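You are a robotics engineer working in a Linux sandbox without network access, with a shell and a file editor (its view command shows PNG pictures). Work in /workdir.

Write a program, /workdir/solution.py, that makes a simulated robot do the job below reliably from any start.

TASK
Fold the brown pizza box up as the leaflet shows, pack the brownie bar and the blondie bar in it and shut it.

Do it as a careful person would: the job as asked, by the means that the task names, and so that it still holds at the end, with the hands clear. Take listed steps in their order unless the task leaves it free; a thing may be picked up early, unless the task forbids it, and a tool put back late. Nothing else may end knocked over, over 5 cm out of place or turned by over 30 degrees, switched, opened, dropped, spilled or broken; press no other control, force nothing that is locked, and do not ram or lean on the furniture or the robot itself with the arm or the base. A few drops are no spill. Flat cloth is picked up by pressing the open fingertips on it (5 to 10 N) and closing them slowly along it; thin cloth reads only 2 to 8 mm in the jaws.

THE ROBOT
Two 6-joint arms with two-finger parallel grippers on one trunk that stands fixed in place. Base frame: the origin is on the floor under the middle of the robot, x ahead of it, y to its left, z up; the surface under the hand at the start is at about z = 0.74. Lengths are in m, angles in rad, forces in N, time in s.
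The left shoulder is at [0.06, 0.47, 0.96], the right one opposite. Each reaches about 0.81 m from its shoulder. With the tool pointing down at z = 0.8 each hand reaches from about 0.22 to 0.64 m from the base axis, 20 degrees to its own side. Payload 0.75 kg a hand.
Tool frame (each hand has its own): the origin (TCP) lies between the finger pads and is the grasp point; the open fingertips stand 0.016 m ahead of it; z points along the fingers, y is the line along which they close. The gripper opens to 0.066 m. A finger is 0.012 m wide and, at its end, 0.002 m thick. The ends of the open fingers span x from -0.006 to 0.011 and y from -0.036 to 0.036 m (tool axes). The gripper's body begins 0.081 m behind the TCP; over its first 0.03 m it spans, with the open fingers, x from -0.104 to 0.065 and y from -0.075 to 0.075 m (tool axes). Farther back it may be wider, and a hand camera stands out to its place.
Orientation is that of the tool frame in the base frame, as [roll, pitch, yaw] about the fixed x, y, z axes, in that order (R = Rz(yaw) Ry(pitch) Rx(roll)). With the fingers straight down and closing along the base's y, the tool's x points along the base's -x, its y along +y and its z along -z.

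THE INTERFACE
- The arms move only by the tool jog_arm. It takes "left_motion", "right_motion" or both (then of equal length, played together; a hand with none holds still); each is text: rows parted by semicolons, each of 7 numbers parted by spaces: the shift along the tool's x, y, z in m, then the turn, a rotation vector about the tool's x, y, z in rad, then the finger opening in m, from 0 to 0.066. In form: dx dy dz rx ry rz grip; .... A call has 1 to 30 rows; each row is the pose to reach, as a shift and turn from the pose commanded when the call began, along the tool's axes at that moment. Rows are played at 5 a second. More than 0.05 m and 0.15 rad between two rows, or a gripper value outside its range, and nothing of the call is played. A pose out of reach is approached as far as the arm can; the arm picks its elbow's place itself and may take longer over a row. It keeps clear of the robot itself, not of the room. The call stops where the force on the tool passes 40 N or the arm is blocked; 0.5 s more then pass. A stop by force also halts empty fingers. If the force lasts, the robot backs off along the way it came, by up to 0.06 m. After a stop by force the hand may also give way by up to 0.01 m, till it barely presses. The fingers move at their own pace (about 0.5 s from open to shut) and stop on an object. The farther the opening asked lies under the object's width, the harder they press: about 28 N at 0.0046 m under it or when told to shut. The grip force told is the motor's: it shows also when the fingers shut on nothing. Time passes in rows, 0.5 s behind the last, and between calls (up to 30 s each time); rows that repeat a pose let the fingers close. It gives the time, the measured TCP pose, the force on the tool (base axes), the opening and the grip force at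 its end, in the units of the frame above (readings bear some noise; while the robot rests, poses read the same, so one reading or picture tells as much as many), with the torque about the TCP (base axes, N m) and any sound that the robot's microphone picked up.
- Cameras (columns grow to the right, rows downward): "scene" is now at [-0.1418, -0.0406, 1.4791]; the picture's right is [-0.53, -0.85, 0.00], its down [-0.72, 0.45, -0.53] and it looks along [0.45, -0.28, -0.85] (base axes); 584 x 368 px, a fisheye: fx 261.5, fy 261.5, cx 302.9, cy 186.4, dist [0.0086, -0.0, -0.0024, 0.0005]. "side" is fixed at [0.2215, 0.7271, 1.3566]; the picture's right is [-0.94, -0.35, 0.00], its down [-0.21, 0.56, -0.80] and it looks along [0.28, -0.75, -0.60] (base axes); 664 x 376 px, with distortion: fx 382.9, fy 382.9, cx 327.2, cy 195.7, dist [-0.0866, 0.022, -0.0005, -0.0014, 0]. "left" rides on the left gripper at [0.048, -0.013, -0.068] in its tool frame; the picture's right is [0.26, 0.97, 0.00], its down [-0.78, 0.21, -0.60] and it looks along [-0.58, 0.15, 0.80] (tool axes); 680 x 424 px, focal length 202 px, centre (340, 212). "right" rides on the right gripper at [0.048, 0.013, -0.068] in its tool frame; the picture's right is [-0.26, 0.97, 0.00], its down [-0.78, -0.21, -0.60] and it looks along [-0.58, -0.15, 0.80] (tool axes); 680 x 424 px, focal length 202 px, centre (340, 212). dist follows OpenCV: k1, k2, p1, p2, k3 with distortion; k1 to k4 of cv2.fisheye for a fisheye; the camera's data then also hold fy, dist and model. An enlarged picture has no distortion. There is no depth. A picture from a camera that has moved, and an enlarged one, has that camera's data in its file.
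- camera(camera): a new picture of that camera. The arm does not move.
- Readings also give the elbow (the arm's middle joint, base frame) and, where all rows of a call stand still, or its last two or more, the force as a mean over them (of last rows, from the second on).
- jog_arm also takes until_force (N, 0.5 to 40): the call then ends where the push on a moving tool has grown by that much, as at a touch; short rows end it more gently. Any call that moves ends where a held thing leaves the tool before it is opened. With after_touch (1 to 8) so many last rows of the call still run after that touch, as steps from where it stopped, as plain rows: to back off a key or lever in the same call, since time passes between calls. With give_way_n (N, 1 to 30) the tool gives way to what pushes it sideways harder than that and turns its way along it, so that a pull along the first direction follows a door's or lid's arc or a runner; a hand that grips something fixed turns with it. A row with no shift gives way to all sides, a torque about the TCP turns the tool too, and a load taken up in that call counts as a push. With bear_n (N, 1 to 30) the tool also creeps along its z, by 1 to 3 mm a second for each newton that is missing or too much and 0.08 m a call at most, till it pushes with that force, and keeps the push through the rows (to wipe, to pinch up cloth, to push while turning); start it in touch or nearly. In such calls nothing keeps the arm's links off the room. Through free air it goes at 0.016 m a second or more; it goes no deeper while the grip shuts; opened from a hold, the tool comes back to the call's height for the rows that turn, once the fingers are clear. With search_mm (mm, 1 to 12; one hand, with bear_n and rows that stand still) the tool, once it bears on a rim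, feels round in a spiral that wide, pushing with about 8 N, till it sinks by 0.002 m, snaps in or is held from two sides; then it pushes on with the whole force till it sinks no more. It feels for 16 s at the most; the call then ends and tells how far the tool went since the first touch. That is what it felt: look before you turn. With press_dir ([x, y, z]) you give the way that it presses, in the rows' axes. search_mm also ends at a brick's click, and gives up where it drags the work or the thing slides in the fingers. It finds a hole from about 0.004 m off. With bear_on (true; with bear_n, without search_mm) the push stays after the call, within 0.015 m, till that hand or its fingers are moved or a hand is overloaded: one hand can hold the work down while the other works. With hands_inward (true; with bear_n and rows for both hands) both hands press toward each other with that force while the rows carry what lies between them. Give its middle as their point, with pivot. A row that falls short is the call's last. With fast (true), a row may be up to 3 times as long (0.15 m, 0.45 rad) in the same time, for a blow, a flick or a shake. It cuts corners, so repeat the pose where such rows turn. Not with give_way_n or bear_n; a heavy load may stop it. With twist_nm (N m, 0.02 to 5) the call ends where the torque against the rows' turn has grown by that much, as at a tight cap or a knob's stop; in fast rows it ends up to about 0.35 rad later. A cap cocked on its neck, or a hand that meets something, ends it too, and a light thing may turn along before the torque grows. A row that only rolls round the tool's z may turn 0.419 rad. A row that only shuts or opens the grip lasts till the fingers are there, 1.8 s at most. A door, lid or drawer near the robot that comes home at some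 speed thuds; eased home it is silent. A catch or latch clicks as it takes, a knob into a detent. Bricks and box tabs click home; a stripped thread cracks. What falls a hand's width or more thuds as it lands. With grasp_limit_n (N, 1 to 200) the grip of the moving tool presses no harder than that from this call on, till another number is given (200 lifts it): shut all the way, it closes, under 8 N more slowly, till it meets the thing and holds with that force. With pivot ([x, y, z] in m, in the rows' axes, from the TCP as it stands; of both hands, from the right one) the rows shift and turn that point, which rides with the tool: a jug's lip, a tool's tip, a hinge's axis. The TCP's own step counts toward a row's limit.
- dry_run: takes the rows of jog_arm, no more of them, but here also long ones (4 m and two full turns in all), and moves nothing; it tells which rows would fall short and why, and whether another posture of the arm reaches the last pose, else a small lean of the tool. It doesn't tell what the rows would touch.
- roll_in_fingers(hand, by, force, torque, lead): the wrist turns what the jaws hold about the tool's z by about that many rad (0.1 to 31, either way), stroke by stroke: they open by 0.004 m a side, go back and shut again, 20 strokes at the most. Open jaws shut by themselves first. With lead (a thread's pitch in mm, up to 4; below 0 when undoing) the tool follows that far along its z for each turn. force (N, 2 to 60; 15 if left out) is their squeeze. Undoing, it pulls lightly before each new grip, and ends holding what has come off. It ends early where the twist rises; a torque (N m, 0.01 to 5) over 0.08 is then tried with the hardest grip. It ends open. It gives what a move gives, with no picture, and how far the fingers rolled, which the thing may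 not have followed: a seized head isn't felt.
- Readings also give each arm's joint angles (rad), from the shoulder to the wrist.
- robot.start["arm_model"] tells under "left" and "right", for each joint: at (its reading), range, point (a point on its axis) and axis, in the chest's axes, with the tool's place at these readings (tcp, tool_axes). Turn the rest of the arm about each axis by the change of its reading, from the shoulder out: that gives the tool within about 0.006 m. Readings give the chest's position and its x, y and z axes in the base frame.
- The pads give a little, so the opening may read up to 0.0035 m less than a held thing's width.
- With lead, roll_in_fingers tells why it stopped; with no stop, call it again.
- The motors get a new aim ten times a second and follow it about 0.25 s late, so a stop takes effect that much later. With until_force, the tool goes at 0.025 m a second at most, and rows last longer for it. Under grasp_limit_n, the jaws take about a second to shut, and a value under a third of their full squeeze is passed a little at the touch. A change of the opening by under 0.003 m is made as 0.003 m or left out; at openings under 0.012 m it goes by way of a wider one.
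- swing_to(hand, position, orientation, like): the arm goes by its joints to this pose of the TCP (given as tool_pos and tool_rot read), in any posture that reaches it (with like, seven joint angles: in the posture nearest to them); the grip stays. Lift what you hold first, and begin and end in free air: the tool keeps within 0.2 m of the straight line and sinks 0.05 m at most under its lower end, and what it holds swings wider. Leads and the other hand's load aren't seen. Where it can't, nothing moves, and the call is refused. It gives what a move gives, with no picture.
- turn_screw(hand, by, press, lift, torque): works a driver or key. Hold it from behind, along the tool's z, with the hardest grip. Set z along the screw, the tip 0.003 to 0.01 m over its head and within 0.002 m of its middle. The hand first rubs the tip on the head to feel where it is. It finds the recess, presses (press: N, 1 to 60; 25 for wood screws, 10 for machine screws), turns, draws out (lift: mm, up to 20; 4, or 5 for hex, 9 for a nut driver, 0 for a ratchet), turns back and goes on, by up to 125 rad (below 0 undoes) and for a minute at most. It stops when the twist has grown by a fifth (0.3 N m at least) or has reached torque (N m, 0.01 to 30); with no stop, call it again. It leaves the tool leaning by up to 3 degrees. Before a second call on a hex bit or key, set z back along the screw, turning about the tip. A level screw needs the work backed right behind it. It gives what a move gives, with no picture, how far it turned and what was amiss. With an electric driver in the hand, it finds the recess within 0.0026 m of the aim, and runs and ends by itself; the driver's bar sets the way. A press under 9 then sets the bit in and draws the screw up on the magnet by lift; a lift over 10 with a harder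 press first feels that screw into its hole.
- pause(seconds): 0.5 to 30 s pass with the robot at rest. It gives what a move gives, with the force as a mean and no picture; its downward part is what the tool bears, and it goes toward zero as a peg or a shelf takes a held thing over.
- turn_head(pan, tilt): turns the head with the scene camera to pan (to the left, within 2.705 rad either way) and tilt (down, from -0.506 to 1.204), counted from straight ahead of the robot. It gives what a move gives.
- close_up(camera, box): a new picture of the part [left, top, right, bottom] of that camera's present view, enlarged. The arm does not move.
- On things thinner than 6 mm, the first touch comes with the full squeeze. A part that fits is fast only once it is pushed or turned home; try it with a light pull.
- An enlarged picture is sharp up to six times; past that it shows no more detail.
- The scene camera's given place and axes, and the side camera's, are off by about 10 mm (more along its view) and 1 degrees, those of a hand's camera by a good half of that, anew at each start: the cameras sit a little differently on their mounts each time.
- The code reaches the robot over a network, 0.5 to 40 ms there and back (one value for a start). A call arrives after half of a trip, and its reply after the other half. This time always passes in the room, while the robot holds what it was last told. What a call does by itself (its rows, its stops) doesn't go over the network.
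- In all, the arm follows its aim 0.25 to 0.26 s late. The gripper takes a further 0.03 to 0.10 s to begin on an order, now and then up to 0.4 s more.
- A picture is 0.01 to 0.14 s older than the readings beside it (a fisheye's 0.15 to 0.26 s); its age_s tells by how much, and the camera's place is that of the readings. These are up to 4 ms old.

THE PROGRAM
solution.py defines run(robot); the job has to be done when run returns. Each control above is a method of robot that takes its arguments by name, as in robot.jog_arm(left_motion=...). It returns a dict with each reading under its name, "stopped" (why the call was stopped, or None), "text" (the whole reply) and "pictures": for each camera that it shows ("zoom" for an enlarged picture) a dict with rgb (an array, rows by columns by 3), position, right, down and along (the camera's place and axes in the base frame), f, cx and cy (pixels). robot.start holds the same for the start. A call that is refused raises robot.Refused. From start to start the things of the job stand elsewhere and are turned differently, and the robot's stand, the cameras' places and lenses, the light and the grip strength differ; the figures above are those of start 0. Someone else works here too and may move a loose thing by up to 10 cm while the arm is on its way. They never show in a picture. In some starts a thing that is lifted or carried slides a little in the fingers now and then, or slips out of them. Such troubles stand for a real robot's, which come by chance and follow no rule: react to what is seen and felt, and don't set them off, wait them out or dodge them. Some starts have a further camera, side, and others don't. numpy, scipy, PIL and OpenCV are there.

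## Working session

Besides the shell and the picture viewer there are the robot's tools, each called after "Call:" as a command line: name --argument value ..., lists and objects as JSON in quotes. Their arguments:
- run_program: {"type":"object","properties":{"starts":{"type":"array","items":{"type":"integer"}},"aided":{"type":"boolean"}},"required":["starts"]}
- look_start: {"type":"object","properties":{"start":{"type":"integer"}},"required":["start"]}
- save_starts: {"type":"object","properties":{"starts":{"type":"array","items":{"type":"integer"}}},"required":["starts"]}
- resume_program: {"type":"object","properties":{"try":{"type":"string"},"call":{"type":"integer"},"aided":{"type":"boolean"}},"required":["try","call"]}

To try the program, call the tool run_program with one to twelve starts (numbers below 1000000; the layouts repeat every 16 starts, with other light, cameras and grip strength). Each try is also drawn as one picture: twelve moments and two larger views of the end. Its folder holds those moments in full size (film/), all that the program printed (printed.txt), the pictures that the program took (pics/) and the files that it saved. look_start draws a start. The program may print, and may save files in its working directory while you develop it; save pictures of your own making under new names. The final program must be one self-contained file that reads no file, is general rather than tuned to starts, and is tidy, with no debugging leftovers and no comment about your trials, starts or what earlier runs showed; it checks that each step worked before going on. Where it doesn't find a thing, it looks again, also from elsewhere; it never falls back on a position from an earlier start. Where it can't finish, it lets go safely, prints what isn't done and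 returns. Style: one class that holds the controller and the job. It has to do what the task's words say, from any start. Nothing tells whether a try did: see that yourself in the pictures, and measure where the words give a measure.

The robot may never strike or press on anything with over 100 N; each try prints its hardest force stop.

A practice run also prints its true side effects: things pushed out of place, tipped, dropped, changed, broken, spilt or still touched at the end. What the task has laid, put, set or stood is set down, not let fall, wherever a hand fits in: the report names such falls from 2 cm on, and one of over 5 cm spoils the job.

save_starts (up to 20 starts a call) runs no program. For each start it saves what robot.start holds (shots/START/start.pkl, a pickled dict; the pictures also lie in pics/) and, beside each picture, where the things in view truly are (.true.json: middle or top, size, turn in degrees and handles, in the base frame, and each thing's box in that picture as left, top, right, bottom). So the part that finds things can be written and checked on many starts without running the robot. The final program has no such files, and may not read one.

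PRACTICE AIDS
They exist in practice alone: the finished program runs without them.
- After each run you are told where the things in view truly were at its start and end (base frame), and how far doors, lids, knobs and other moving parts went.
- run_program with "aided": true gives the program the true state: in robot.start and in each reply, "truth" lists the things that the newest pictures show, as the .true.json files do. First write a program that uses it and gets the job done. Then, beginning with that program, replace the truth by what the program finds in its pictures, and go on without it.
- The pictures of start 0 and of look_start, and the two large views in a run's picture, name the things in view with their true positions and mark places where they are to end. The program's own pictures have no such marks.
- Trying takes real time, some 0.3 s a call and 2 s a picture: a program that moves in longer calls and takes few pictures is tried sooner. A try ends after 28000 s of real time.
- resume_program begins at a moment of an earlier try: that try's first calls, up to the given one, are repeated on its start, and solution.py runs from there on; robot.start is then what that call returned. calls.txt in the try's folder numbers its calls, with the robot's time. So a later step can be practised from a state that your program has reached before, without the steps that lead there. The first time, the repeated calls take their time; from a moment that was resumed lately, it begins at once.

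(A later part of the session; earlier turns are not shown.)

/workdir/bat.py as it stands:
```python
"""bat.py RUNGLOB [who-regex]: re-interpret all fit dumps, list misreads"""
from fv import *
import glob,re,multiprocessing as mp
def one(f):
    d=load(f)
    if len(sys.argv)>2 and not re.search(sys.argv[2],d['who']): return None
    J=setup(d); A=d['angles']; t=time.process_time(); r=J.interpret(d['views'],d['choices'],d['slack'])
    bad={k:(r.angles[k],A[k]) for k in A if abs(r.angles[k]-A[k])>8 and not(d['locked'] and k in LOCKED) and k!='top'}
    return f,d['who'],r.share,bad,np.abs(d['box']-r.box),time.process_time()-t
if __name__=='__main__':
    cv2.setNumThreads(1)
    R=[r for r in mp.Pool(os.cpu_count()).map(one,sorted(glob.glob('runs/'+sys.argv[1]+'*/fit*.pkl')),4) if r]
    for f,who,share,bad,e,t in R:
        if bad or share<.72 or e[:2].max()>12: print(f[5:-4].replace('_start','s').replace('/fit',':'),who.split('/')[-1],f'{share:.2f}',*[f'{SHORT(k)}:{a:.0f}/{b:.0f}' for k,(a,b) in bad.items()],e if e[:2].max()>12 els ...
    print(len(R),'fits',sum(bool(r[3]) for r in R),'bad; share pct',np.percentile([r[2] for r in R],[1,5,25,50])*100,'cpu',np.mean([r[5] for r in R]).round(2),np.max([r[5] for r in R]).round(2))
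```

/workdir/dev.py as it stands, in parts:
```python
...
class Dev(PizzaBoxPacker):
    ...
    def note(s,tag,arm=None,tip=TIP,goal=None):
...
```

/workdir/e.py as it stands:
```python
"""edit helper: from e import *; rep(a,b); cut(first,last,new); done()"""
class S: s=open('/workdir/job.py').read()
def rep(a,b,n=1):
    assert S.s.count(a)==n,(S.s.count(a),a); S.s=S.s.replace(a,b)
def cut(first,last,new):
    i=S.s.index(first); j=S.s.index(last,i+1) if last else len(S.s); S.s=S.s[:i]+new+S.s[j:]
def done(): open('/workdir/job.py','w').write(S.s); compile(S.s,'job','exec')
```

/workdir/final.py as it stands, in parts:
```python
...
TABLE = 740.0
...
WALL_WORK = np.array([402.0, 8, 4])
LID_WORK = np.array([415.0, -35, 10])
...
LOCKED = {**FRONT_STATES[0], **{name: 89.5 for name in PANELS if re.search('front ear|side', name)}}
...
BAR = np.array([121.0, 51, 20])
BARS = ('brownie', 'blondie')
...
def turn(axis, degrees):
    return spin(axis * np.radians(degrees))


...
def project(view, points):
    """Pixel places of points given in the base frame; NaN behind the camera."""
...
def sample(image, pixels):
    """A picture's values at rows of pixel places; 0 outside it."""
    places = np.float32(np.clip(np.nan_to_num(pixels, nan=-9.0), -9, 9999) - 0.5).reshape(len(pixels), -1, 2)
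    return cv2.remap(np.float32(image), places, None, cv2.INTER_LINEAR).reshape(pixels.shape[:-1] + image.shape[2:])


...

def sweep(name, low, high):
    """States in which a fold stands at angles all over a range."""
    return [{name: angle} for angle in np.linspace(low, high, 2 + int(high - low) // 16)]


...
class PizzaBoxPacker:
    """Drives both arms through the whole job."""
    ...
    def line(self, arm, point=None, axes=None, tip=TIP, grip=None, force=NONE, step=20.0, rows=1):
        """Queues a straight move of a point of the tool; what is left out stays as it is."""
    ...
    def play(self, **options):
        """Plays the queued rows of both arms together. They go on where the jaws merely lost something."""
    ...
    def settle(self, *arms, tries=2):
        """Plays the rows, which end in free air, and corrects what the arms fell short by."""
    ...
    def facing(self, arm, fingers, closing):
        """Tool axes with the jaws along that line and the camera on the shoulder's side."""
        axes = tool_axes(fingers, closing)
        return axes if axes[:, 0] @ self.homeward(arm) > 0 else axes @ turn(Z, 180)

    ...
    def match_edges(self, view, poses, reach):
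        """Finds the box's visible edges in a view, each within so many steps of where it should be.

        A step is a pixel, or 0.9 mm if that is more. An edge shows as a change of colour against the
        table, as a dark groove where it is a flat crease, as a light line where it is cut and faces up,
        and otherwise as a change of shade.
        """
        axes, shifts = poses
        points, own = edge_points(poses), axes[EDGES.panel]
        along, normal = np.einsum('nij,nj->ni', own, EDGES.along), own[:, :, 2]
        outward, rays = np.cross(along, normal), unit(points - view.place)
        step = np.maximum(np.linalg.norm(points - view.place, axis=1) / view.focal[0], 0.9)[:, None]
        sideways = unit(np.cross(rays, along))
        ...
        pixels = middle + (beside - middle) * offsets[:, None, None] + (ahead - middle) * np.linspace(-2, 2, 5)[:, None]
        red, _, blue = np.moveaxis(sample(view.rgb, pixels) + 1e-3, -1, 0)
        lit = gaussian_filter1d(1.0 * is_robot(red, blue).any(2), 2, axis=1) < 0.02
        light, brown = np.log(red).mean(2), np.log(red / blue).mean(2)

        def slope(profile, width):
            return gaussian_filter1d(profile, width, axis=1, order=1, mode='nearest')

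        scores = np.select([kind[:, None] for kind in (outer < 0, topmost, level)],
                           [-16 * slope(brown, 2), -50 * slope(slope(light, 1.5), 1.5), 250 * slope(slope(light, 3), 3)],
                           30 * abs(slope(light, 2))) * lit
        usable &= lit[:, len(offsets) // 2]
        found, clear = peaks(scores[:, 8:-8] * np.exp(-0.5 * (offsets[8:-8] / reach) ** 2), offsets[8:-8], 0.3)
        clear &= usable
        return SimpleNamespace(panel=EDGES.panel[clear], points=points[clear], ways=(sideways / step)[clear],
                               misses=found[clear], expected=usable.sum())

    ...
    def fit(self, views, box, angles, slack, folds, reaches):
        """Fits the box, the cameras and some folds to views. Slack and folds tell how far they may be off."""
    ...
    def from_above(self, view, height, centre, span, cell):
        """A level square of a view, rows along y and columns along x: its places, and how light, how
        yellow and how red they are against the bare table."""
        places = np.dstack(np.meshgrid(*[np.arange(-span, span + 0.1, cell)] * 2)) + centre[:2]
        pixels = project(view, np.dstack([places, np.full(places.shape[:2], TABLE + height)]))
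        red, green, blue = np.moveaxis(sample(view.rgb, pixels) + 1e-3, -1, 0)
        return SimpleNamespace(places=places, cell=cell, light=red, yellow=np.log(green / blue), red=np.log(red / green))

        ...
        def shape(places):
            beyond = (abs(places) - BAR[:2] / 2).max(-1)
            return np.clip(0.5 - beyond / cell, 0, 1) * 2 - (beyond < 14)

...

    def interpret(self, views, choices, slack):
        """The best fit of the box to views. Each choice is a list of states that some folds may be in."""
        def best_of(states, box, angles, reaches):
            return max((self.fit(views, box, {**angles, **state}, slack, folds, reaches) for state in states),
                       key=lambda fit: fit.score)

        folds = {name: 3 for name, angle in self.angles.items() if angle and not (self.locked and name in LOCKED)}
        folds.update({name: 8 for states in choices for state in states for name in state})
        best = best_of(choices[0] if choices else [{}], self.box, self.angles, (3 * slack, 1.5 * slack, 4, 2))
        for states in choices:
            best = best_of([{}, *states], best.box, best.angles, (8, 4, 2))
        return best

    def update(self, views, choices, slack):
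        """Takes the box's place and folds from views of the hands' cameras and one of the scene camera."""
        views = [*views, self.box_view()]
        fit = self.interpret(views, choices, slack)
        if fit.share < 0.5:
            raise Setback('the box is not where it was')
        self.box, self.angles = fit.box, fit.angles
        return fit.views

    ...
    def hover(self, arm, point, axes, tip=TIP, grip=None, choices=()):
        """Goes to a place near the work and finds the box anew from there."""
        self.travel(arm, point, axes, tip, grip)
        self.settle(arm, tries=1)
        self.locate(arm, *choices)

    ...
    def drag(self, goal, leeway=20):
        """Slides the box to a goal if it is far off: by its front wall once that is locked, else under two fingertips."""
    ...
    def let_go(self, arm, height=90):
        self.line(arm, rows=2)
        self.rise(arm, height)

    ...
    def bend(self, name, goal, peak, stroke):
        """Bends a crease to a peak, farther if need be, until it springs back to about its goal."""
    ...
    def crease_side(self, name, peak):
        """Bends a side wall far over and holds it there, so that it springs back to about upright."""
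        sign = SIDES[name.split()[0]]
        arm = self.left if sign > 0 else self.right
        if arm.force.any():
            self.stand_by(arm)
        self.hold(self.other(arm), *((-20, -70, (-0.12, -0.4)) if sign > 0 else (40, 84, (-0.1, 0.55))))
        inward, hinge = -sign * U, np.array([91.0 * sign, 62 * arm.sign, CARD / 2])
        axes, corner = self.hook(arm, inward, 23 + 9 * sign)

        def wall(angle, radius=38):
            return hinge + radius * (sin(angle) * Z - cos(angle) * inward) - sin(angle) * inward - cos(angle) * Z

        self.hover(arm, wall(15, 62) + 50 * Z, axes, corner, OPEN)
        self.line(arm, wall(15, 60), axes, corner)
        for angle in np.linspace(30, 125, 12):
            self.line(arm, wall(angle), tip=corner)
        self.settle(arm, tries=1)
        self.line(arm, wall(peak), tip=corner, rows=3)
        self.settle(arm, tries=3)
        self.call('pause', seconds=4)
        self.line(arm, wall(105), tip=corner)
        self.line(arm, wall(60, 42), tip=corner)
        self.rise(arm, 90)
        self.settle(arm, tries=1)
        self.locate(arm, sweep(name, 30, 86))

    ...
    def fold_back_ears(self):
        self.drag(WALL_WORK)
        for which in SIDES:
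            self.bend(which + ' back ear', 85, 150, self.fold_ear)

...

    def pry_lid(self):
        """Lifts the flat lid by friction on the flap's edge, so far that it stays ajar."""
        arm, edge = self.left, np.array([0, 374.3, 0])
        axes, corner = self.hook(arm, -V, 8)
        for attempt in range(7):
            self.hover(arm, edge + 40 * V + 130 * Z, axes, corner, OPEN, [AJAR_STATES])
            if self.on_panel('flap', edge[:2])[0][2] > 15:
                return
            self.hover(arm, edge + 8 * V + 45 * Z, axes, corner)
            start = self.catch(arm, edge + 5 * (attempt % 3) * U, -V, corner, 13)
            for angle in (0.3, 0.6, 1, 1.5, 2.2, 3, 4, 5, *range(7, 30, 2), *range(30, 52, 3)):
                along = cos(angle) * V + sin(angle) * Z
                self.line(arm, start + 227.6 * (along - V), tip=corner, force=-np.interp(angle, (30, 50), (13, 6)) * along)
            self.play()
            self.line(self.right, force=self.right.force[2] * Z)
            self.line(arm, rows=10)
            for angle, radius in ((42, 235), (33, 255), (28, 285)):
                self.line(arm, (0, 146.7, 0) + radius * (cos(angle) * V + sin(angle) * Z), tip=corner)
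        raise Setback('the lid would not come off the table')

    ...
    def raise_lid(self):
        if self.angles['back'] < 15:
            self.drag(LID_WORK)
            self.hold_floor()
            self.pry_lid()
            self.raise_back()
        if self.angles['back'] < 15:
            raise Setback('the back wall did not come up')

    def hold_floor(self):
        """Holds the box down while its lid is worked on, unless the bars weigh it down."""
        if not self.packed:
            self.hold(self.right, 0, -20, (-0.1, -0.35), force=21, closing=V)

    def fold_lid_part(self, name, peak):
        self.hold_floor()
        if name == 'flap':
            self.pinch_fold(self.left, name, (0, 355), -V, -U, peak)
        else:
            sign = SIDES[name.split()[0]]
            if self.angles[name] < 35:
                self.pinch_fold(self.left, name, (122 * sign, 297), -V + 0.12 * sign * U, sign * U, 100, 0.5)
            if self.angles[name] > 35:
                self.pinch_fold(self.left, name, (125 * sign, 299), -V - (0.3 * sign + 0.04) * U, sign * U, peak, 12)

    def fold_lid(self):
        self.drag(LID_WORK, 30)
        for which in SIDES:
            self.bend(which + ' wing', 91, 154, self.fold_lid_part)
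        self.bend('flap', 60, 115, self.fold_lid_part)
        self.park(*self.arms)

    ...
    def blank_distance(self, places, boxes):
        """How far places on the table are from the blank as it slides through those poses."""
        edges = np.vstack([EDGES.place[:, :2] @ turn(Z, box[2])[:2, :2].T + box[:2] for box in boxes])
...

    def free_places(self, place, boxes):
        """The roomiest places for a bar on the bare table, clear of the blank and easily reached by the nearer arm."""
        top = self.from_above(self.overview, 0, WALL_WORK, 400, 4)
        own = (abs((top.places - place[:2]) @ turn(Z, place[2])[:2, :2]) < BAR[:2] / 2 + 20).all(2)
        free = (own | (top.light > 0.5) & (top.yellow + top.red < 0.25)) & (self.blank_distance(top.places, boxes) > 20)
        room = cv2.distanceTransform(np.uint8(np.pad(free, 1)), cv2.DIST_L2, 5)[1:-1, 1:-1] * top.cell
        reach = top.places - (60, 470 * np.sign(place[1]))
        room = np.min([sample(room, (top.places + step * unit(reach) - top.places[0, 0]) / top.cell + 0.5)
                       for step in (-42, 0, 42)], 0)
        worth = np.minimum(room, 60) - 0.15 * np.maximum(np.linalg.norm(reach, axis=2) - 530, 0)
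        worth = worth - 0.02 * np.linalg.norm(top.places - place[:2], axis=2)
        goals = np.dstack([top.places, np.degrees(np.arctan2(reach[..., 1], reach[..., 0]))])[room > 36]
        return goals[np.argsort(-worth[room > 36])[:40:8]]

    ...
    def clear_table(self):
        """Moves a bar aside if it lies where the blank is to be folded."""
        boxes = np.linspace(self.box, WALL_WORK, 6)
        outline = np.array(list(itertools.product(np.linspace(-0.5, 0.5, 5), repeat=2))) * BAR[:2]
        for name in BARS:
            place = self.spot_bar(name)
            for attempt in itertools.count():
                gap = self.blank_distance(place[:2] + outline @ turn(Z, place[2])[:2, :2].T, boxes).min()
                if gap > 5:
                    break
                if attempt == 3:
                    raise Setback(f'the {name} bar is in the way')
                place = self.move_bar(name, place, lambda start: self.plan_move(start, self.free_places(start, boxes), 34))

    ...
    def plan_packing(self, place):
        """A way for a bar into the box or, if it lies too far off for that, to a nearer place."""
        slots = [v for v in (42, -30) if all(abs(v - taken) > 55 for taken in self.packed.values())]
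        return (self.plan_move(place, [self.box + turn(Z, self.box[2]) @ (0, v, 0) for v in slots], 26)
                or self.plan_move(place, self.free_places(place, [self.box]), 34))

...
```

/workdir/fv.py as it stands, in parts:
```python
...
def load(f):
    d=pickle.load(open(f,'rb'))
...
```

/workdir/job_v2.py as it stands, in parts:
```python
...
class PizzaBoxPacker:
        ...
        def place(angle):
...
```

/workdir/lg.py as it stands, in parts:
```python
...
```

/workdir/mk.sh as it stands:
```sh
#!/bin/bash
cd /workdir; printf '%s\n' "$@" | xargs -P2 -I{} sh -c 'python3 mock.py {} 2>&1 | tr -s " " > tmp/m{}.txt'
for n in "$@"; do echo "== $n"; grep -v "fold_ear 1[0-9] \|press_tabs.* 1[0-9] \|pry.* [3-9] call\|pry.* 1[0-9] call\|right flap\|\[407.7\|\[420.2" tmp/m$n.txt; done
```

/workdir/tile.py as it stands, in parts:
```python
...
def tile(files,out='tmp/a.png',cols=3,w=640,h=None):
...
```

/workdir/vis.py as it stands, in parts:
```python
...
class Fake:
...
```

View /workdir/tmp/a.png

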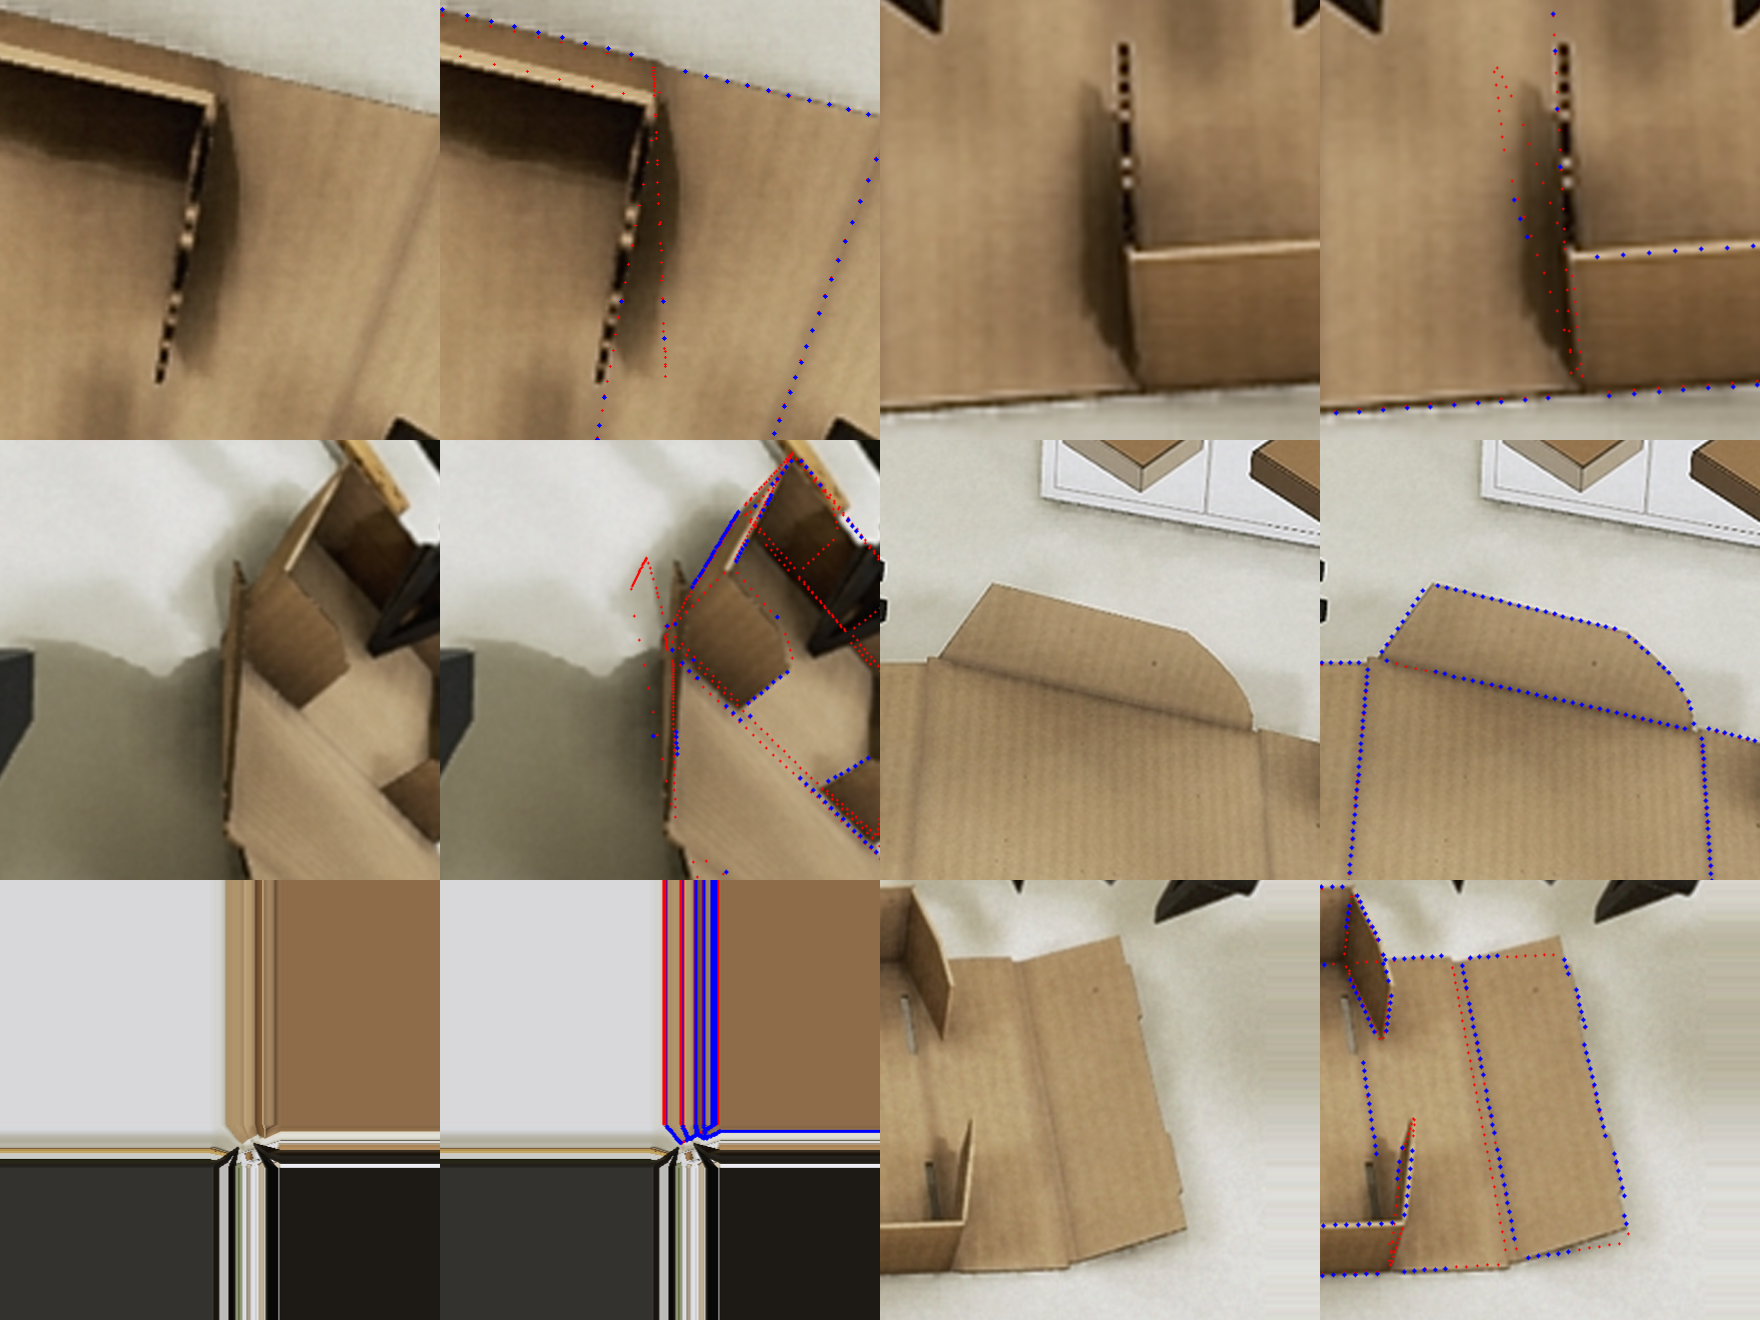

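```bash
cd /workdir && cat > tmp/ed.py <<'EOF'
import sys; sys.path.insert(0,'/workdir')
from e import *
rep("""        scores = np.select([kind[:, None] for kind in (outer < 0, topmost, level)],
                           [-16 * slope(brown, 2), -50 * slope(slope(light, 1.5), 1.5), 250 * slope(slope(light, 3), 3)],
                           30 * abs(slope(light, 2))) * lit
""","""        ridge = -50 * slope(slope(light, 1.5), 1.5)
        scores = np.select([kind[:, None] for kind in (outer < 0, topmost, level)],
                           [-16 * slope(brown, 2), np.maximum(ridge, -0.6 * ridge), 250 * slope(slope(light, 3), 3)],
                           30 * abs(slope(light, 2))) * lit
""")
rep("as a dark groove where it is a flat crease, as a light line where it is cut and faces up,","as a dark groove where it is a flat crease, as a thin line where it is cut and faces up,")
rep("""            best = best_of([{}, *states], best.box, best.angles, (8, 4, 2))
        return best
""","""            best = best_of([{}, *states], best.box, best.angles, (8, 4, 2))
        for name in folds:
            if best.share < 0.8 and name in ('back', 'lid', 'flap'):
                states = [{name: best.angles[name] + more} for more in (0, -14, -7, 7, 14)]
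                best = best_of(states, best.box, best.angles, (15, 8, 4, 2))
        return best
""")
done()
EOF
python3 tmp/ed.py; export OMP_NUM_THREADS=1 OPENBLAS_NUM_THREADS=1; python3 bat.py 050
```

```text
050s1:131 update 0.90 inner:12/-0 
050s1:138 update 0.88 inner:-0/24 
050s1:186 update 0.95 NBE:73/86 
050s1:194 update 0.94 NBE:74/86 
050s10:136 update 0.95 inner:37/24 
050s10:297 update 0.86 FW:36/52 
050s10:300 update 0.86 FW:36/52 
050s14:211 update 0.93 inner:35/23 
050s14:239 update 0.99 inner:106/91 
050s2:138 update 0.93 inner:32/24 
050s2:166 update 0.99 NFE:81/90 
050s2:268 update 0.88 FW:33/52 
050s3:200 update 0.95 inner:36/18 
050s3:206 update 0.92 inner:27/18 
050s5:137 update 0.88 inner:8/20 
050s5:172 update 0.98 NFE:79/90 
050s7:209 update 0.95 NBE:73/86 
050s7:217 update 0.96 NBE:74/86 
050s7:222 update 0.96 NBE:76/91 
050s7:230 update 0.96 NBE:78/90 
050s7:253 update 0.97 NBE:77/91 
050s7:260 update 0.96 NBE:77/90 
050s7:265 update 0.97 NBE:77/91 
050s9:202 update 0.96 inner:35/26 
050s9:230 update 0.98 inner:106/90 
356 fits 25 bad; share pct [81.9 86.3 91.5 94. ] cpu 0.6 3.01
```

```bash
cd /workdir && cat > tmp/ed.py <<'EOF'
import sys; sys.path.insert(0,'/workdir')
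from e import *
rep("""        ridge = -50 * slope(slope(light, 1.5), 1.5)
""","")
rep("np.maximum(ridge, -0.6 * ridge)","-50 * slope(slope(light, 1.5), 1.5)")
rep("as a thin line where it is cut","as a light line where it is cut")
cut("    def interpret(","    def update(",'''    def interpret(self, views, choices, slack):
        """The best fit of the box to views. Each choice lists states that some folds may be in, the likeliest first."""
        def worth(fit):
            return fit.score + 6 * sum(all(abs(fit.angles[name] - angle) < 6 for name, angle in states[0].items())
                                       for states in choices)

        def best_of(states, box, angles, reaches):
            return max((self.fit(views, box, {**angles, **state}, slack, folds, reaches) for state in states), key=worth)

        folds = {name: 3 for name, angle in self.angles.items() if angle and not (self.locked and name in LOCKED)}
        folds.update({name: 8 for states in choices for state in states for name in state})
        best = best_of(choices[0] if choices else [{}], self.box, self.angles, (3 * slack, 1.5 * slack, 4, 2))
        for states in choices:
            best = best_of([{}, *states], best.box, best.angles, (8, 4, 2))
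        for name in ('back', 'lid', 'flap'):
            if best.share < 0.8 and name in folds:
                states = [{name: best.angles[name] + more} for more in (0, -14, -7, 7, 14)]
                best = best_of(states, best.box, best.angles, (15, 8, 4, 2))
        return best

''')
rep('''    """States in which a fold stands at angles all over a range."""
    return [{name: angle} for angle in np.linspace(low, high, 2 + int(high - low) // 16)]''','''    """States in which a fold stands at angles all over a range."""
    return [{name: angle} for angle in np.linspace(first, last, 2 + int(abs(last - first)) // 16)]''')
rep("def sweep(name, low, high):","def sweep(name, first, last):")
rep("sweep(name, 30, 86)","sweep(name, 86, 30)")
rep("self.bend(which + ' back ear', 85, 150, self.fold_ear)","self.bend(which + ' back ear', 73, 150, self.fold_ear)")
done()
EOF
python3 tmp/ed.py; export OMP_NUM_THREADS=1 OPENBLAS_NUM_THREADS=1; python3 bat.py 050; cat mock.py | head -120
```

```text
050s1:131 update 0.89 inner:12/-0 
050s1:138 update 0.88 inner:-0/24 
050s1:194 update 0.93 NBE:74/86 
050s10:136 update 0.95 inner:37/24 
050s10:297 update 0.85 FW:36/52 
050s10:300 update 0.86 FW:36/52 
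050s14:211 update 0.93 inner:35/23 
050s14:239 update 0.98 inner:106/91 
050s2:138 update 0.93 inner:32/24 
050s2:166 update 0.99 NFE:80/90 
050s2:268 update 0.90 FW:36/52 
050s3:200 update 0.95 inner:36/18 
050s3:206 update 0.92 inner:27/18 
050s5:137 update 0.87 inner:8/20 
050s5:172 update 0.97 inner:97/87 
050s7:217 update 0.96 NBE:74/86 
050s7:230 update 0.96 NBE:78/90 
050s7:253 update 0.97 NBE:77/91 
050s7:260 update 0.96 NBE:77/90 
050s9:202 update 0.96 inner:35/26 
050s9:230 update 0.97 inner:105/90 
356 fits 21 bad; share pct [82.  86.1 91.5 93.9] cpu 0.61 3.19
"""kinematic dry run of solution.py: python3 mock.py START [STATE]"""
import sys,pickle,runpy,json,glob
from job import *
def cloud(q,sg,g=66,fingers=True):
    P,R,_=forward(q,sg)
    def bx(lo,hi,st=14): return np.stack(np.meshgrid(*[np.linspace(a,b,int((b-a)/st)+2) for a,b in zip(lo,hi)]),-1).reshape(-1,3)
    pts=[bx((-104,-22,-135),(0,22,-81)),bx((-35,-75,-135),(35,75,-81)),bx((-25,-30,-200),(25,30,-135)),bx((35,-28 if sg>0 else -2,-100),(66,2 if sg>0 else 28,-64))]
    if fingers: pts+=[np.array([((6.2+.206*t if x>0 else -3.3-.377*t),k*(g/2+y*(2.9+t*.435)),16-t) for t in range(0,97,6) for x in(-1,1) for y in(0,1)]) for k in(-1,1)]
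    return np.vstack(pts)@R.T+P
W={}
class Mock:
    mock=True
    class Refused(Exception): pass
    def __init__(s,n):
        s.start=pickle.load(open(f'/workdir/shots/{n%16}/start.pkl','rb'))
        s.start['truth']=[t for f in glob.glob(f'/workdir/shots/{n%16}/pics/*.true.json') for t in json.load(open(f))['things']]
        s.n=n%16; s.st=dict(s.start,text=''); s.t=0; s.cmd={}; s.calls=0
    def put(s,h,q,g=None):
        sg=1 if h=='left' else -1
        s.cmd[h]=q; P,Q,_=forward(q+JOINT_SAG,sg); s.st=dict(s.st)
        s.st[h+'_tool_pos']=P/1000; s.st[h+'_tool_rot']=Rotation.from_matrix(Q).as_euler('xyz'); s.st[h+'_joint angles']=np.insert(q+JOINT_SAG,2,0)
        if g is not None: s.st[h+'_grip_width']=g
    def jog_arm(s,**k):
        from dev import where
        s.calls+=1; path={}
        for h,sg in(('left',1),('right',-1)):
            if h+'_motion' not in k: continue
            q=s.cmd.get(h,np.delete(s.st[h+'_joint angles'],2)-JOINT_SAG); p,R,_=forward(q,sg); pr=np.zeros(7)
            rows=k[h+'_motion'].split(';')
            for row in rows:
                x=np.array(row.split(),float)
                assert np.linalg.norm(x[:3]-pr[:3])<.05 and np.linalg.norm(spin_of(spin(pr[3:6]).T@spin(x[3:6])))<.15,'row too long'
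                pr=x; P,Q=p+R@x[:3]*1000,R@spin(x[3:6]); q2=inverse(P,Q,sg,q)
                if abs(q2-q).max()>.45: print('FAST JOINT',h,np.round(q2-q,2),where())
                if abs(q2[4])<.2 or q2[2]<.42: print('WARN posture',h,(q2[[2,4]]*100).round(),where())
                q=q2; path.setdefault(h,[]).append((q+JOINT_SAG,x[6]*1000))
            s.put(h,q,x[6])
        from scipy.spatial import cKDTree
        a,b=map(np.array,{3:((365,622),(600,275)),9:((240,640),(495,378)),14:((350,535),(657,249))}.get(s.n,((595,380),(595,-320))))
        w=unit(b-a); nrm=np.array([-w[1],w[0]]); L=cKDTree([(*(a+(b-a)*i+nrm*.5*z),740+z) for i in np.linspace(0,1,50) for z in range(0,266,8)])
        def warn(kind,d,limit,i,extra=''):
            key=kind+' '+where()
            if d<limit and d<W.get(key,(999,))[0]: W[key]=(d,f'call {s.calls} row {i}',*[forward(Q[k][0],1-2*k)[0].round() for k in(0,1)],extra)
        for i in range(len(rows)):
            Q=[path[h][i] if h in path else (np.delete(s.st[h+'_joint angles'],2),s.st[h+'_grip_width']*1000) for h in('left','right')]
            C=[cloud(q,1-2*k,g) for k,(q,g) in enumerate(Q)]
            d,j=cKDTree(C[0]).query(C[1]); m=d.argmin(); F=[forward(Q[k][0],1-2*k) for k in(0,1)]
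            warn('hands',d[m],22,i,[((P-F[k][0])@F[k][1]).round() for k,P in enumerate((C[0][j[m]],C[1][m]))])
            for k,A in enumerate(C):
                d=np.hypot(np.maximum(A[:,0]-180,0),np.maximum(A[:,2]-833,0)); warn('plate',d.min(),15,i,((A[d.argmin()]-F[k][0])@F[k][1]).round())
                d=L.query(A)[0]; warn('leaflet',d.min(),25,i,((A[d.argmin()]-F[k][0])@F[k][1]).round())
                q=Q[k][0]; sg=1-2*k; el=np.array([60,470*sg,960])+spin(-sg*q[0]*Z)@spin(q[1]*V)@(60,0,300)
                warn('leaflet-arm',L.query(np.linspace(el,F[k][0]-200*F[k][1][:,2],15))[0].min()-40,25,i)
        s.t+=len(rows)*.2+.5; s.st['clock']=s.t; s.st['stopped']=None; return s.st
    def __getattr__(s,n):
        def f(**k):
            s.t+=k.get('seconds',0); s.calls+=1; return s.st
        return f
if __name__=='__main__':
    import io,contextlib,os
    P=np.array(os.environ.get('PERT','0 0 0').split(),float); WALL_WORK+=P; LID_WORK+=P
    m=Mock(int(sys.argv[1])); f=io.StringIO(); os.chdir('/workdir/tmp')
    try:
        with contextlib.redirect_stdout(f): runpy.run_path('/workdir/solution.py')['run'](m)
    finally: print(*list({(l[:12],l.split()[-1]):l for l in f.getvalue().split('\n') if 'FAST' in l or 'WARN' in l or 'REACH' in l or 'SETBACK' in l or 'Not done' in l}.values())[:40],*[' '.join(map(str,(k,round(v[0]),*v[1:]))).replace('array','').replace(' ','',0) for k,v in W.items()],'time %.0f calls %d'%(m.t,m.calls),sep='\n')
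```

```bash
cd /workdir && cat > tmp/ed.py <<'EOF'
import sys; sys.path.insert(0,'/workdir')
from e import *
rep("slots = [v for v in (42, -30)","slots = [v for v in (-30, 42)")
rep("if self.angles[name] < 35:","if self.angles[name] < 28:")
rep("if self.angles[name] > 35:","if self.angles[name] > 28:")
rep('''    def pry_lid(self):''','''    def firm_front(self):
        """Presses the top of the front wall level again, since clamping makes it ride up."""
        arm, spot = self.right, np.array([0, -92.3, 56])
        self.hover(arm, spot + 35 * Z, self.facing(arm, -Z, U), grip=0)
        self.line(arm, spot + 10 * Z)
        self.settle(arm)
        self.line(arm, spot, step=5)
        self.line(arm, force=-26 * Z)
        self.line(arm, rows=3)
        self.play()
        self.note(f"firmed {np.round(self.reading[arm.name + '_force'])}", arm)
        self.let_go(arm)

    def pry_lid(self):''')
rep("""            self.drag(LID_WORK)
            self.hold_floor()
""","""            self.drag(LID_WORK)
            self.firm_front()
            self.hold_floor()
""")
rep("""        for name in BARS:
            if name not in self.packed:
""","""        self.drag(LID_WORK, 30)
        for name in BARS:
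            if name not in self.packed:
""")
done()
EOF
python3 tmp/ed.py; python3 build.py dev; ./mk.sh 9 14 3 0; python3 - <<'EOF'
import json,glob
for n in (0,14):
    print(sorted({t['name'] for f in glob.glob(f'/workdir/shots/{n}/pics/*.true.json') for t in json.load(open(f))['things'] if 'pizza box ' not in t['name']}))
EOF
```

```text
== 9
WARN moved brownie [ 602. -184. 27.8] 52
hands pinch_fold/fold_ear 8 call 156 row 29 [440. 103. 761.] [468. -51. 789.] [([-104., 22., -81.]), ([ 35., 75., -108.])]
time 760 calls 362
== 14
WARN moved brownie [ 606. -212. 25.3] 52
hands pinch_fold/fold_ear 8 call 157 row 29 [440. 103. 761.] [468. -51. 789.] [([-104., 22., -81.]), ([ 35., 75., -108.])]
time 765 calls 363
== 3
WARN moved brownie [ 606. -212. 25.3] 52
WARN moved blondie [ 646. -220. 23.1] 332
hands pinch_fold/fold_ear 8 call 156 row 29 [440. 103. 761.] [468. -51. 789.] [([-104., 22., -81.]), ([ 35., 75., -108.])]
time 786 calls 381
== 0
hands pinch_fold/fold_ear 8 call 110 row 29 [440. 103. 761.] [468. -51. 789.] [([-104., 22., -81.]), ([ 35., 75., -108.])]
leaflet grip_bar/pick_bar 23 call 277 row 4 [ 321. 334. 1015.] [ 527. -301. 746.] [-104. -22. -81.]
time 703 calls 318
['blondie bar', 'brown pizza box', 'brownie bar']
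['blondie bar', 'brown pizza box', 'brownie bar', 'leaflet']
```

```bash
cd /workdir && grep -h "leaflet\|moved\|box " tmp/m14.txt tmp/m9.txt tmp/m3.txt | cut -c1-150; python3 - <<'EOF'
import json,glob
for n in range(16):
    T={t['name']:t for f in glob.glob(f'/workdir/shots/{n}/pics/*.true.json') for t in json.load(open(f))['things']}
    print(n,*[(k[:7],round(T[k]['centre'][0]*1000),round(T[k]['centre'][1]*1000),round(T[k]['yaw'])) for k in ('brown pizza box','brownie bar','blondie bar','leaflet') if k in T])
print(T.keys() if 0 else '')
T={t['name']:t for f in glob.glob(f'/workdir/shots/14/pics/*.true.json') for t in json.load(open(f))['things']}; print(T['leaflet'])
EOF
```

```text
WARN moved brownie [ 606. -212. 25.3] 52
WARN moved brownie [420.2 -64.5 10. ] 310
WARN moved blondie [407.7 6.4 10. ] 334
WARN box right flap 4 tuck_flap/shut
WARN moved brownie [ 602. -184. 27.8] 52
WARN moved brownie [420.2 -64.5 10. ] 309
WARN moved blondie [407.7 6.4 10. ] 333
WARN box right flap 4 tuck_flap/shut
WARN moved brownie [ 606. -212. 25.3] 52
WARN moved brownie [420.2 -64.5 10. ] 309
WARN moved blondie [ 646. -220. 23.1] 332
WARN moved blondie [407.7 6.4 10. ] 352
WARN box right flap 4 tuck_flap/shut
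0 ('brown p', 379, -23, 23) ('brownie', 297, -291, 17) ('blondie', 534, -290, 3)
1 ('brown p', 434, 38, 12) ('brownie', 328, -312, 1) ('blondie', 521, -363, 18)
2 ('brown p', 359, -51, 2) ('brownie', 309, -322, 11) ('blondie', 451, -327, 1)
3 ('brown p', 314, 155, 40) ('brownie', 482, -91, 43) ('blondie', 623, -92, 31)
4 ('brown p', 343, -25, -17) ('brownie', 293, -313, 20) ('blondie', 483, -318, -19)
5 ('brown p', 396, -21, -16) ('brownie', 284, -301, 9) ('blondie', 453, -312, 29)
6 ('brown p', 323, 17, -20) ('brownie', 306, -319, 12) ('blondie', 463, -345, 21)
7 ('brown p', 388, 51, 32) ('brownie', 291, -314, 18) ('blondie', 513, -290, 16)
8 ('brown p', 431, 24, 6) ('brownie', 350, -322, 3) ('blondie', 568, -339, 27)
9 ('brown p', 344, 151, 25) ('brownie', 497, -100, 44) ('blondie', 635, 196, 5)
10 ('brown p', 317, -10, 7) ('brownie', 310, -298, 15) ('blondie', 525, -291, -6)
11 ('brown p', 370, 22, -6) ('brownie', 351, -347, -5) ('blondie', 547, -322, 31)
12 ('brown p', 380, 7, 20) ('brownie', 341, -297, 18) ('blondie', 564, -325, -41)
13 ('brown p', 400, 31, -12) ('brownie', 351, -344, -17) ('blondie', 551, -327, -21)
14 ('brown p', 310, 174, 39) ('brownie', 471, -60, 56) ('blondie', 600, 160, 66) ('leaflet', 569, 463, -43)
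15 ('brown p', 461, 14, 12) ('brownie', 366, -290, 5) ('blondie', 652, -264, 9)

{'name': 'leaflet', 'centre': [0.569, 0.463, 0.873], 'size': [0.42, 0.193, 0.265], 'yaw': -43.0, 'tilt': 0, 'foot_top_z': [0.74, 1.005], 'box': [291, 124, 680, 424]}
```

```bash
cd /workdir && python3 lg.py 050_start14 0-0; python3 lg.py 050_start14 7-8; ls runs/050_start14/pics | wc -l;  ls runs/050_start14/pics | grep scene | tr '\n' ' '; grep -h "true-seen" runs/050*/log.txt
```

```text
== 050_start14
  box 0.43 [290 164 40]
  adjusted 3.1 [6, 6]
  brownie 0.89 [466 -52 58]
  gap 0
  brownie 0.92 [466 -55 57]
  brownie 0.91 [466 -55 57]
  gripped 0.0423 4.7 err [-3 -0.4 6]
  down err [-0.8 0.3 7.1]
  brownie 0.93 [605 -178.5 28.5]
  gap 38
  blondie 0.89 [586 164 66]
  gap 2
  blondie 0.89 [592 165.5 66]
  blondie 0.88 [590.5 165.5 66]
  gripped 0.0522 3.7 err [0.2 0.6 8.2]
  down err [-1.8 -0.4 7.1]
  blondie 0.91 [622 261 -21]
  gap 39
  hold 14 [0 -4 19] [75.9 85.1 3.5]
  hold 14 [2 3 18] [0.5 -132.2 4.6]
  adjusted 2.9 [6, 6]
CHECKPOINT stage0 call 123 t 190.9 cpu 11
== 050_start14
  brownie 0.86 [602 -180 26] back=24 lid=2 flap=64
  brownie 0.92 [606.5 -183 27]
  brownie 0.89 [606.5 -183 28.5]
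  gripped 0.0447 3.0 err [1.4 -1.4 9]
  down err [0.1 -2.2 9.4]
  brownie 0.96 [406.2 4.9 10.5]
  packed [8 46.7 0] 0
  blondie 0.87 [622 256 -22]
  blondie 0.79 [631 260.5 -21]
  blondie 0.75 [626.5 260.5 -21]
  gripped 0.0491 5.6 err [0.2 1.8 6.1]
  down err [1.3 0.3 13.6]
  blondie 0.87 [416.3 -70.6 6]
  packed [5.2 -31.2 0] -4
CHECKPOINT stage7 call 443 t 891.8 cpu 42
  wings err [-0.1 2.6 -1] back=90 lid=43 FBE=90 NBE=90
  landed err [0.7 1.2 0.2] lid=69 flap=68
  backed [-0.3 96.8 35.7] flap=70
  tucked err [1.6 0.1 0.1] lid=82 flap=117
  pressed err [0.7 -1.1 -0.6] lid=90 flap=90
CHECKPOINT stage8 call 467 t 960.3 cpu 45
288
000_scene.json 000_scene.png 005_scene.json 005_scene.png 043_scene.json 043_scene.png 071_scene.json 071_scene.png 378_scene.json 378_scene.png 447_scene.json 447_scene.png 472_scene.json 472_scene.png    true-seen [10. -4. -1.]
   true-seen [11. -7.  0.]
   true-seen [10. -4. -1.]
   true-seen [ 8.5 -1.   1. ]
   true-seen [10.  -2.5 -0.5]
   true-seen [ 9.5 -0.5  0.5]
   true-seen [   7.4   -2.3 -181. ]
   true-seen [   7.4   -2.3 -179.5]
   true-seen [   7.4   -0.8 -181. ]
   true-seen [   8.1   -1.8 -180.5]
   true-seen [11. -7.  0.]
   true-seen [  -6.8    2.5 -181.5]
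   true-seen [14. -4.  0.]
   true-seen [ 9.5 -5.5  0. ]
   true-seen [  7.  -5. 180.]
   true-seen [  7.   0. 181.]
   true-seen [ -2.   -4.5 180. ]
   true-seen [  2.5  -4.5 180. ]
   true-seen [  -6.3   -6.4 -181. ]
   true-seen [  -4.1    0.2 -179.5]
   true-seen [1.  9.5 1. ]
   true-seen [ 5.5 11.  -2. ]
   true-seen [ 6.  14.   2.5]
   true-seen [ 2.  11.5 -0.5]
   true-seen [ 2.   8.5 -2. ]
   true-seen [ 7.  14.   0.5]
   true-seen [ 9.  6. -1.]
   true-seen [10.5 13.5  2.5]
   true-seen [10.5 13.5  4. ]
   true-seen [-0.7  9.   1. ]
   true-seen [12.  2. -1.]
   true-seen [10.5 12.5  0.5]
   true-seen [10.5 11.   0.5]
   true-seen [-0.7  8.2  1.5]
   true-seen [10. -1.  3.]
   true-seen [11.  0. -1.]
   true-seen [10. -1.  3.]
   true-seen [8.5 3.5 1.5]
   true-seen [8.5 3.5 1.5]
   true-seen [   1.8    2.5 -180. ]
   true-seen [11.  0. -1.]
   true-seen [13.  0. -1.]
```

```bash
cd /workdir && cat > tmp/fp.py <<'EOF'
import sys; sys.path.insert(0,'/workdir')
from fv import *
ims=[]
for r in sys.argv[1:]:
    J=PizzaBoxPacker(Fake(0)); J.__dict__.update(pickle.load(open(f'runs/{r}/stage0.pkl','rb')))
    top=J.from_above(J.overview,0,WALL_WORK,400,4)
    rgb=sample(J.overview.rgb,project(J.overview,np.dstack([top.places,np.full(top.places.shape[:2],TABLE)])))
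    free=(top.light>.5)&(top.yellow+top.red<.25)
    a=np.uint8(np.clip(rgb*220,0,255))[:,:,::-1].copy(); b=a.copy(); b[~free]=(0,0,255)
    if hasattr(J,'bare_table'): b[free&~J.bare_table(top)]=(255,0,0)
    ims+=[cv2.resize(np.ascontiguousarray(np.flip(x.transpose(1,0,2),(0,1))),(603,603),interpolation=cv2.INTER_NEAREST) for x in (a,b)]
tile(ims[::2]+ims[1::2],cols=len(ims)//2,w=603,h=603)
EOF
python3 tmp/fp.py 050_start14 050_start9 050_start1
```

```text
(no output)
```

View /workdir/tmp/a.png

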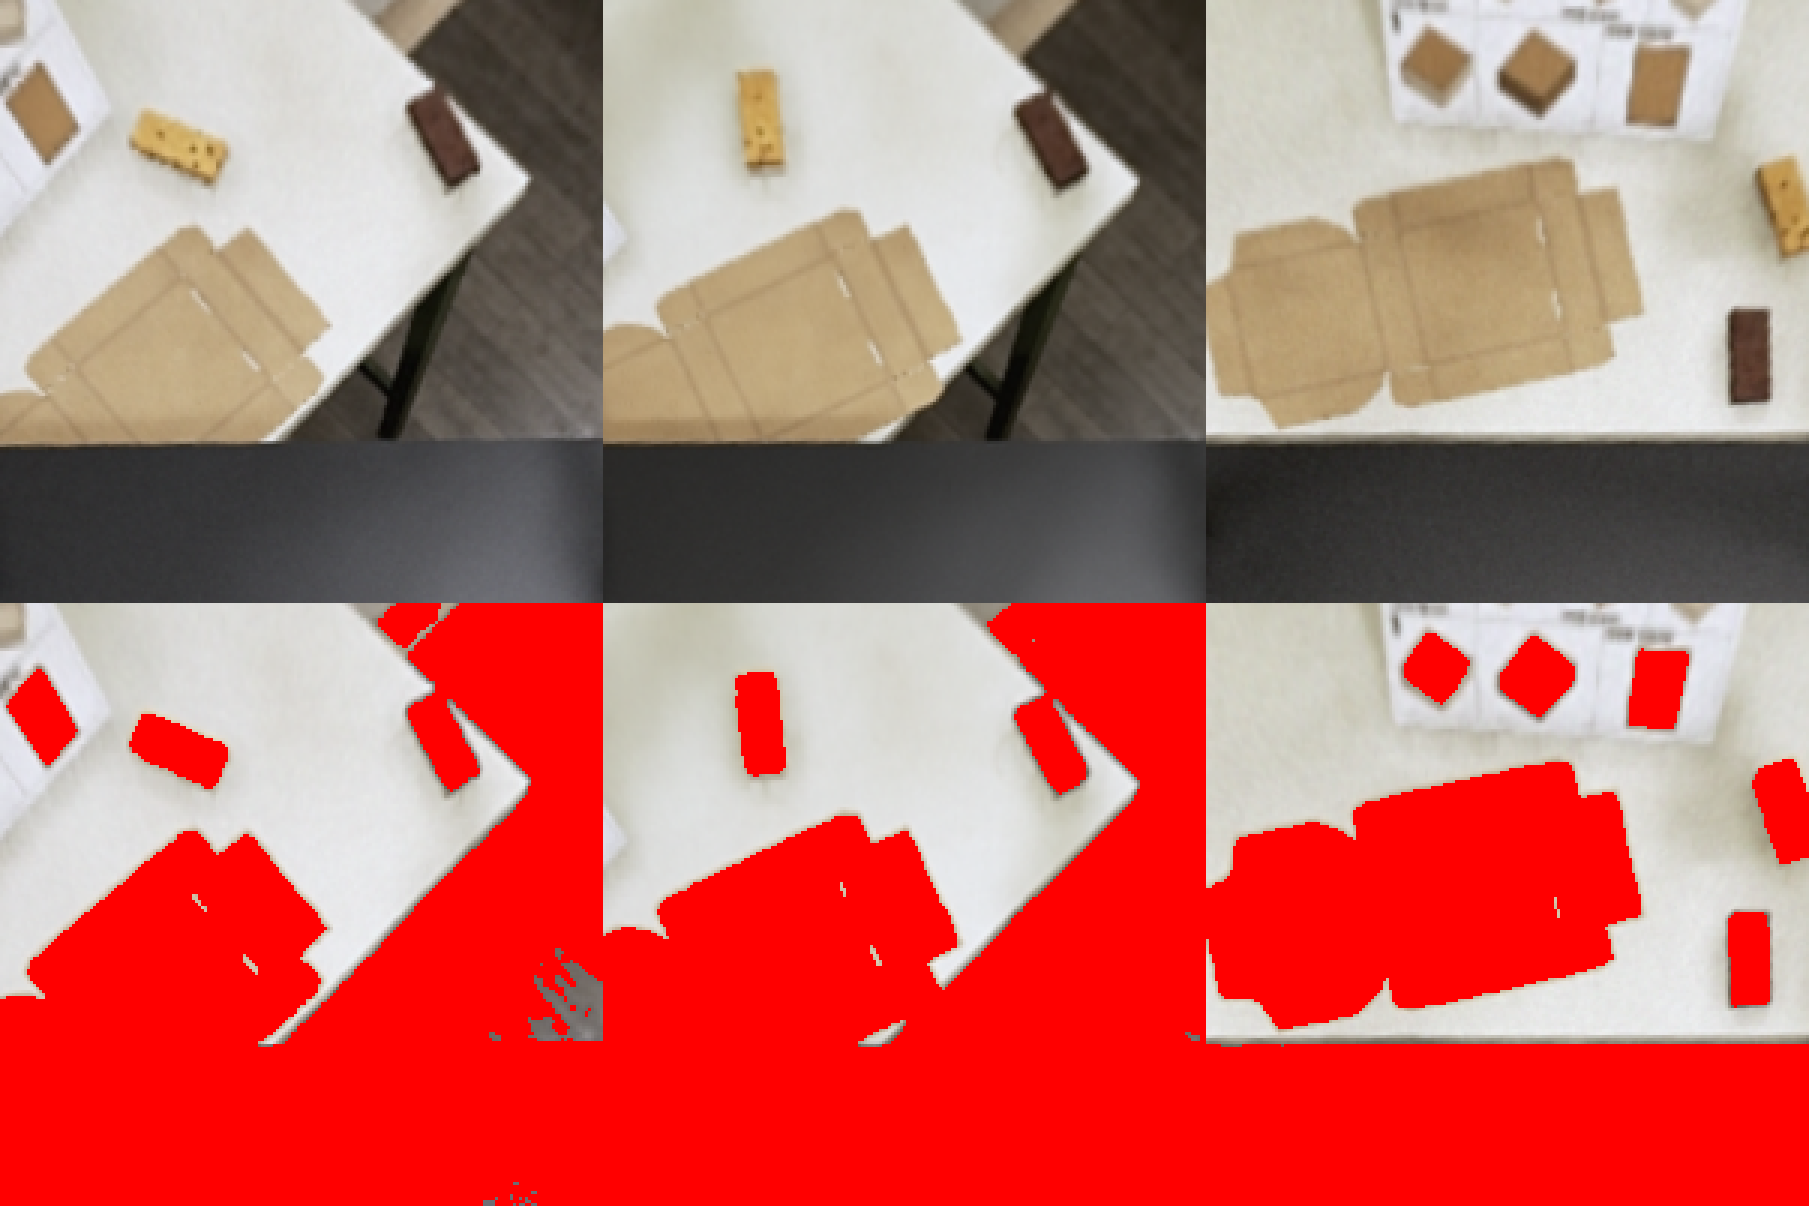

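```bash
cd /workdir && cat > tmp/ed.py <<'EOF'
import sys; sys.path.insert(0,'/workdir')
from e import *
cut("    def free_places(","        reach = top.places - (60",'''    def bare_table(self, top):
        """Where a view from above shows the bare table, leaving a margin round the leaflet's bluer paper."""
        pale = (top.light > 0.5) & (top.yellow + top.red < 0.25)
        tint = cv2.blur(top.yellow, (5, 5))
        paper = cv2.erode(np.uint8(pale & (tint < np.median(tint[pale]) - 0.04)), np.ones((3, 3)))
        return pale & (cv2.distanceTransform(1 - paper, cv2.DIST_L2, 5) * top.cell > 50)

    def free_places(self, place, boxes):
        """The roomiest places for a bar on the bare table, clear of the blank and easily reached by the nearer arm."""
        top = self.from_above(self.overview, 0, WALL_WORK, 400, 4)
        own = (abs((top.places - place[:2]) @ turn(Z, place[2])[:2, :2]) < BAR[:2] / 2 + 20).all(2)
        free = (own | self.bare_table(top)) & (self.blank_distance(top.places, boxes) > 20)
        room = cv2.distanceTransform(np.uint8(np.pad(free, 1)), cv2.DIST_L2, 5)[1:-1, 1:-1] * top.cell
''')
done()
EOF
python3 tmp/ed.py; sed -i 's/tile(ims\[::2\].*/tile(ims[1::2],cols=4,w=402,h=402)/' tmp/fp.py; python3 tmp/fp.py 050_start{14,9,3,1,2,5,7,10}
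```

```text
(no output)
```

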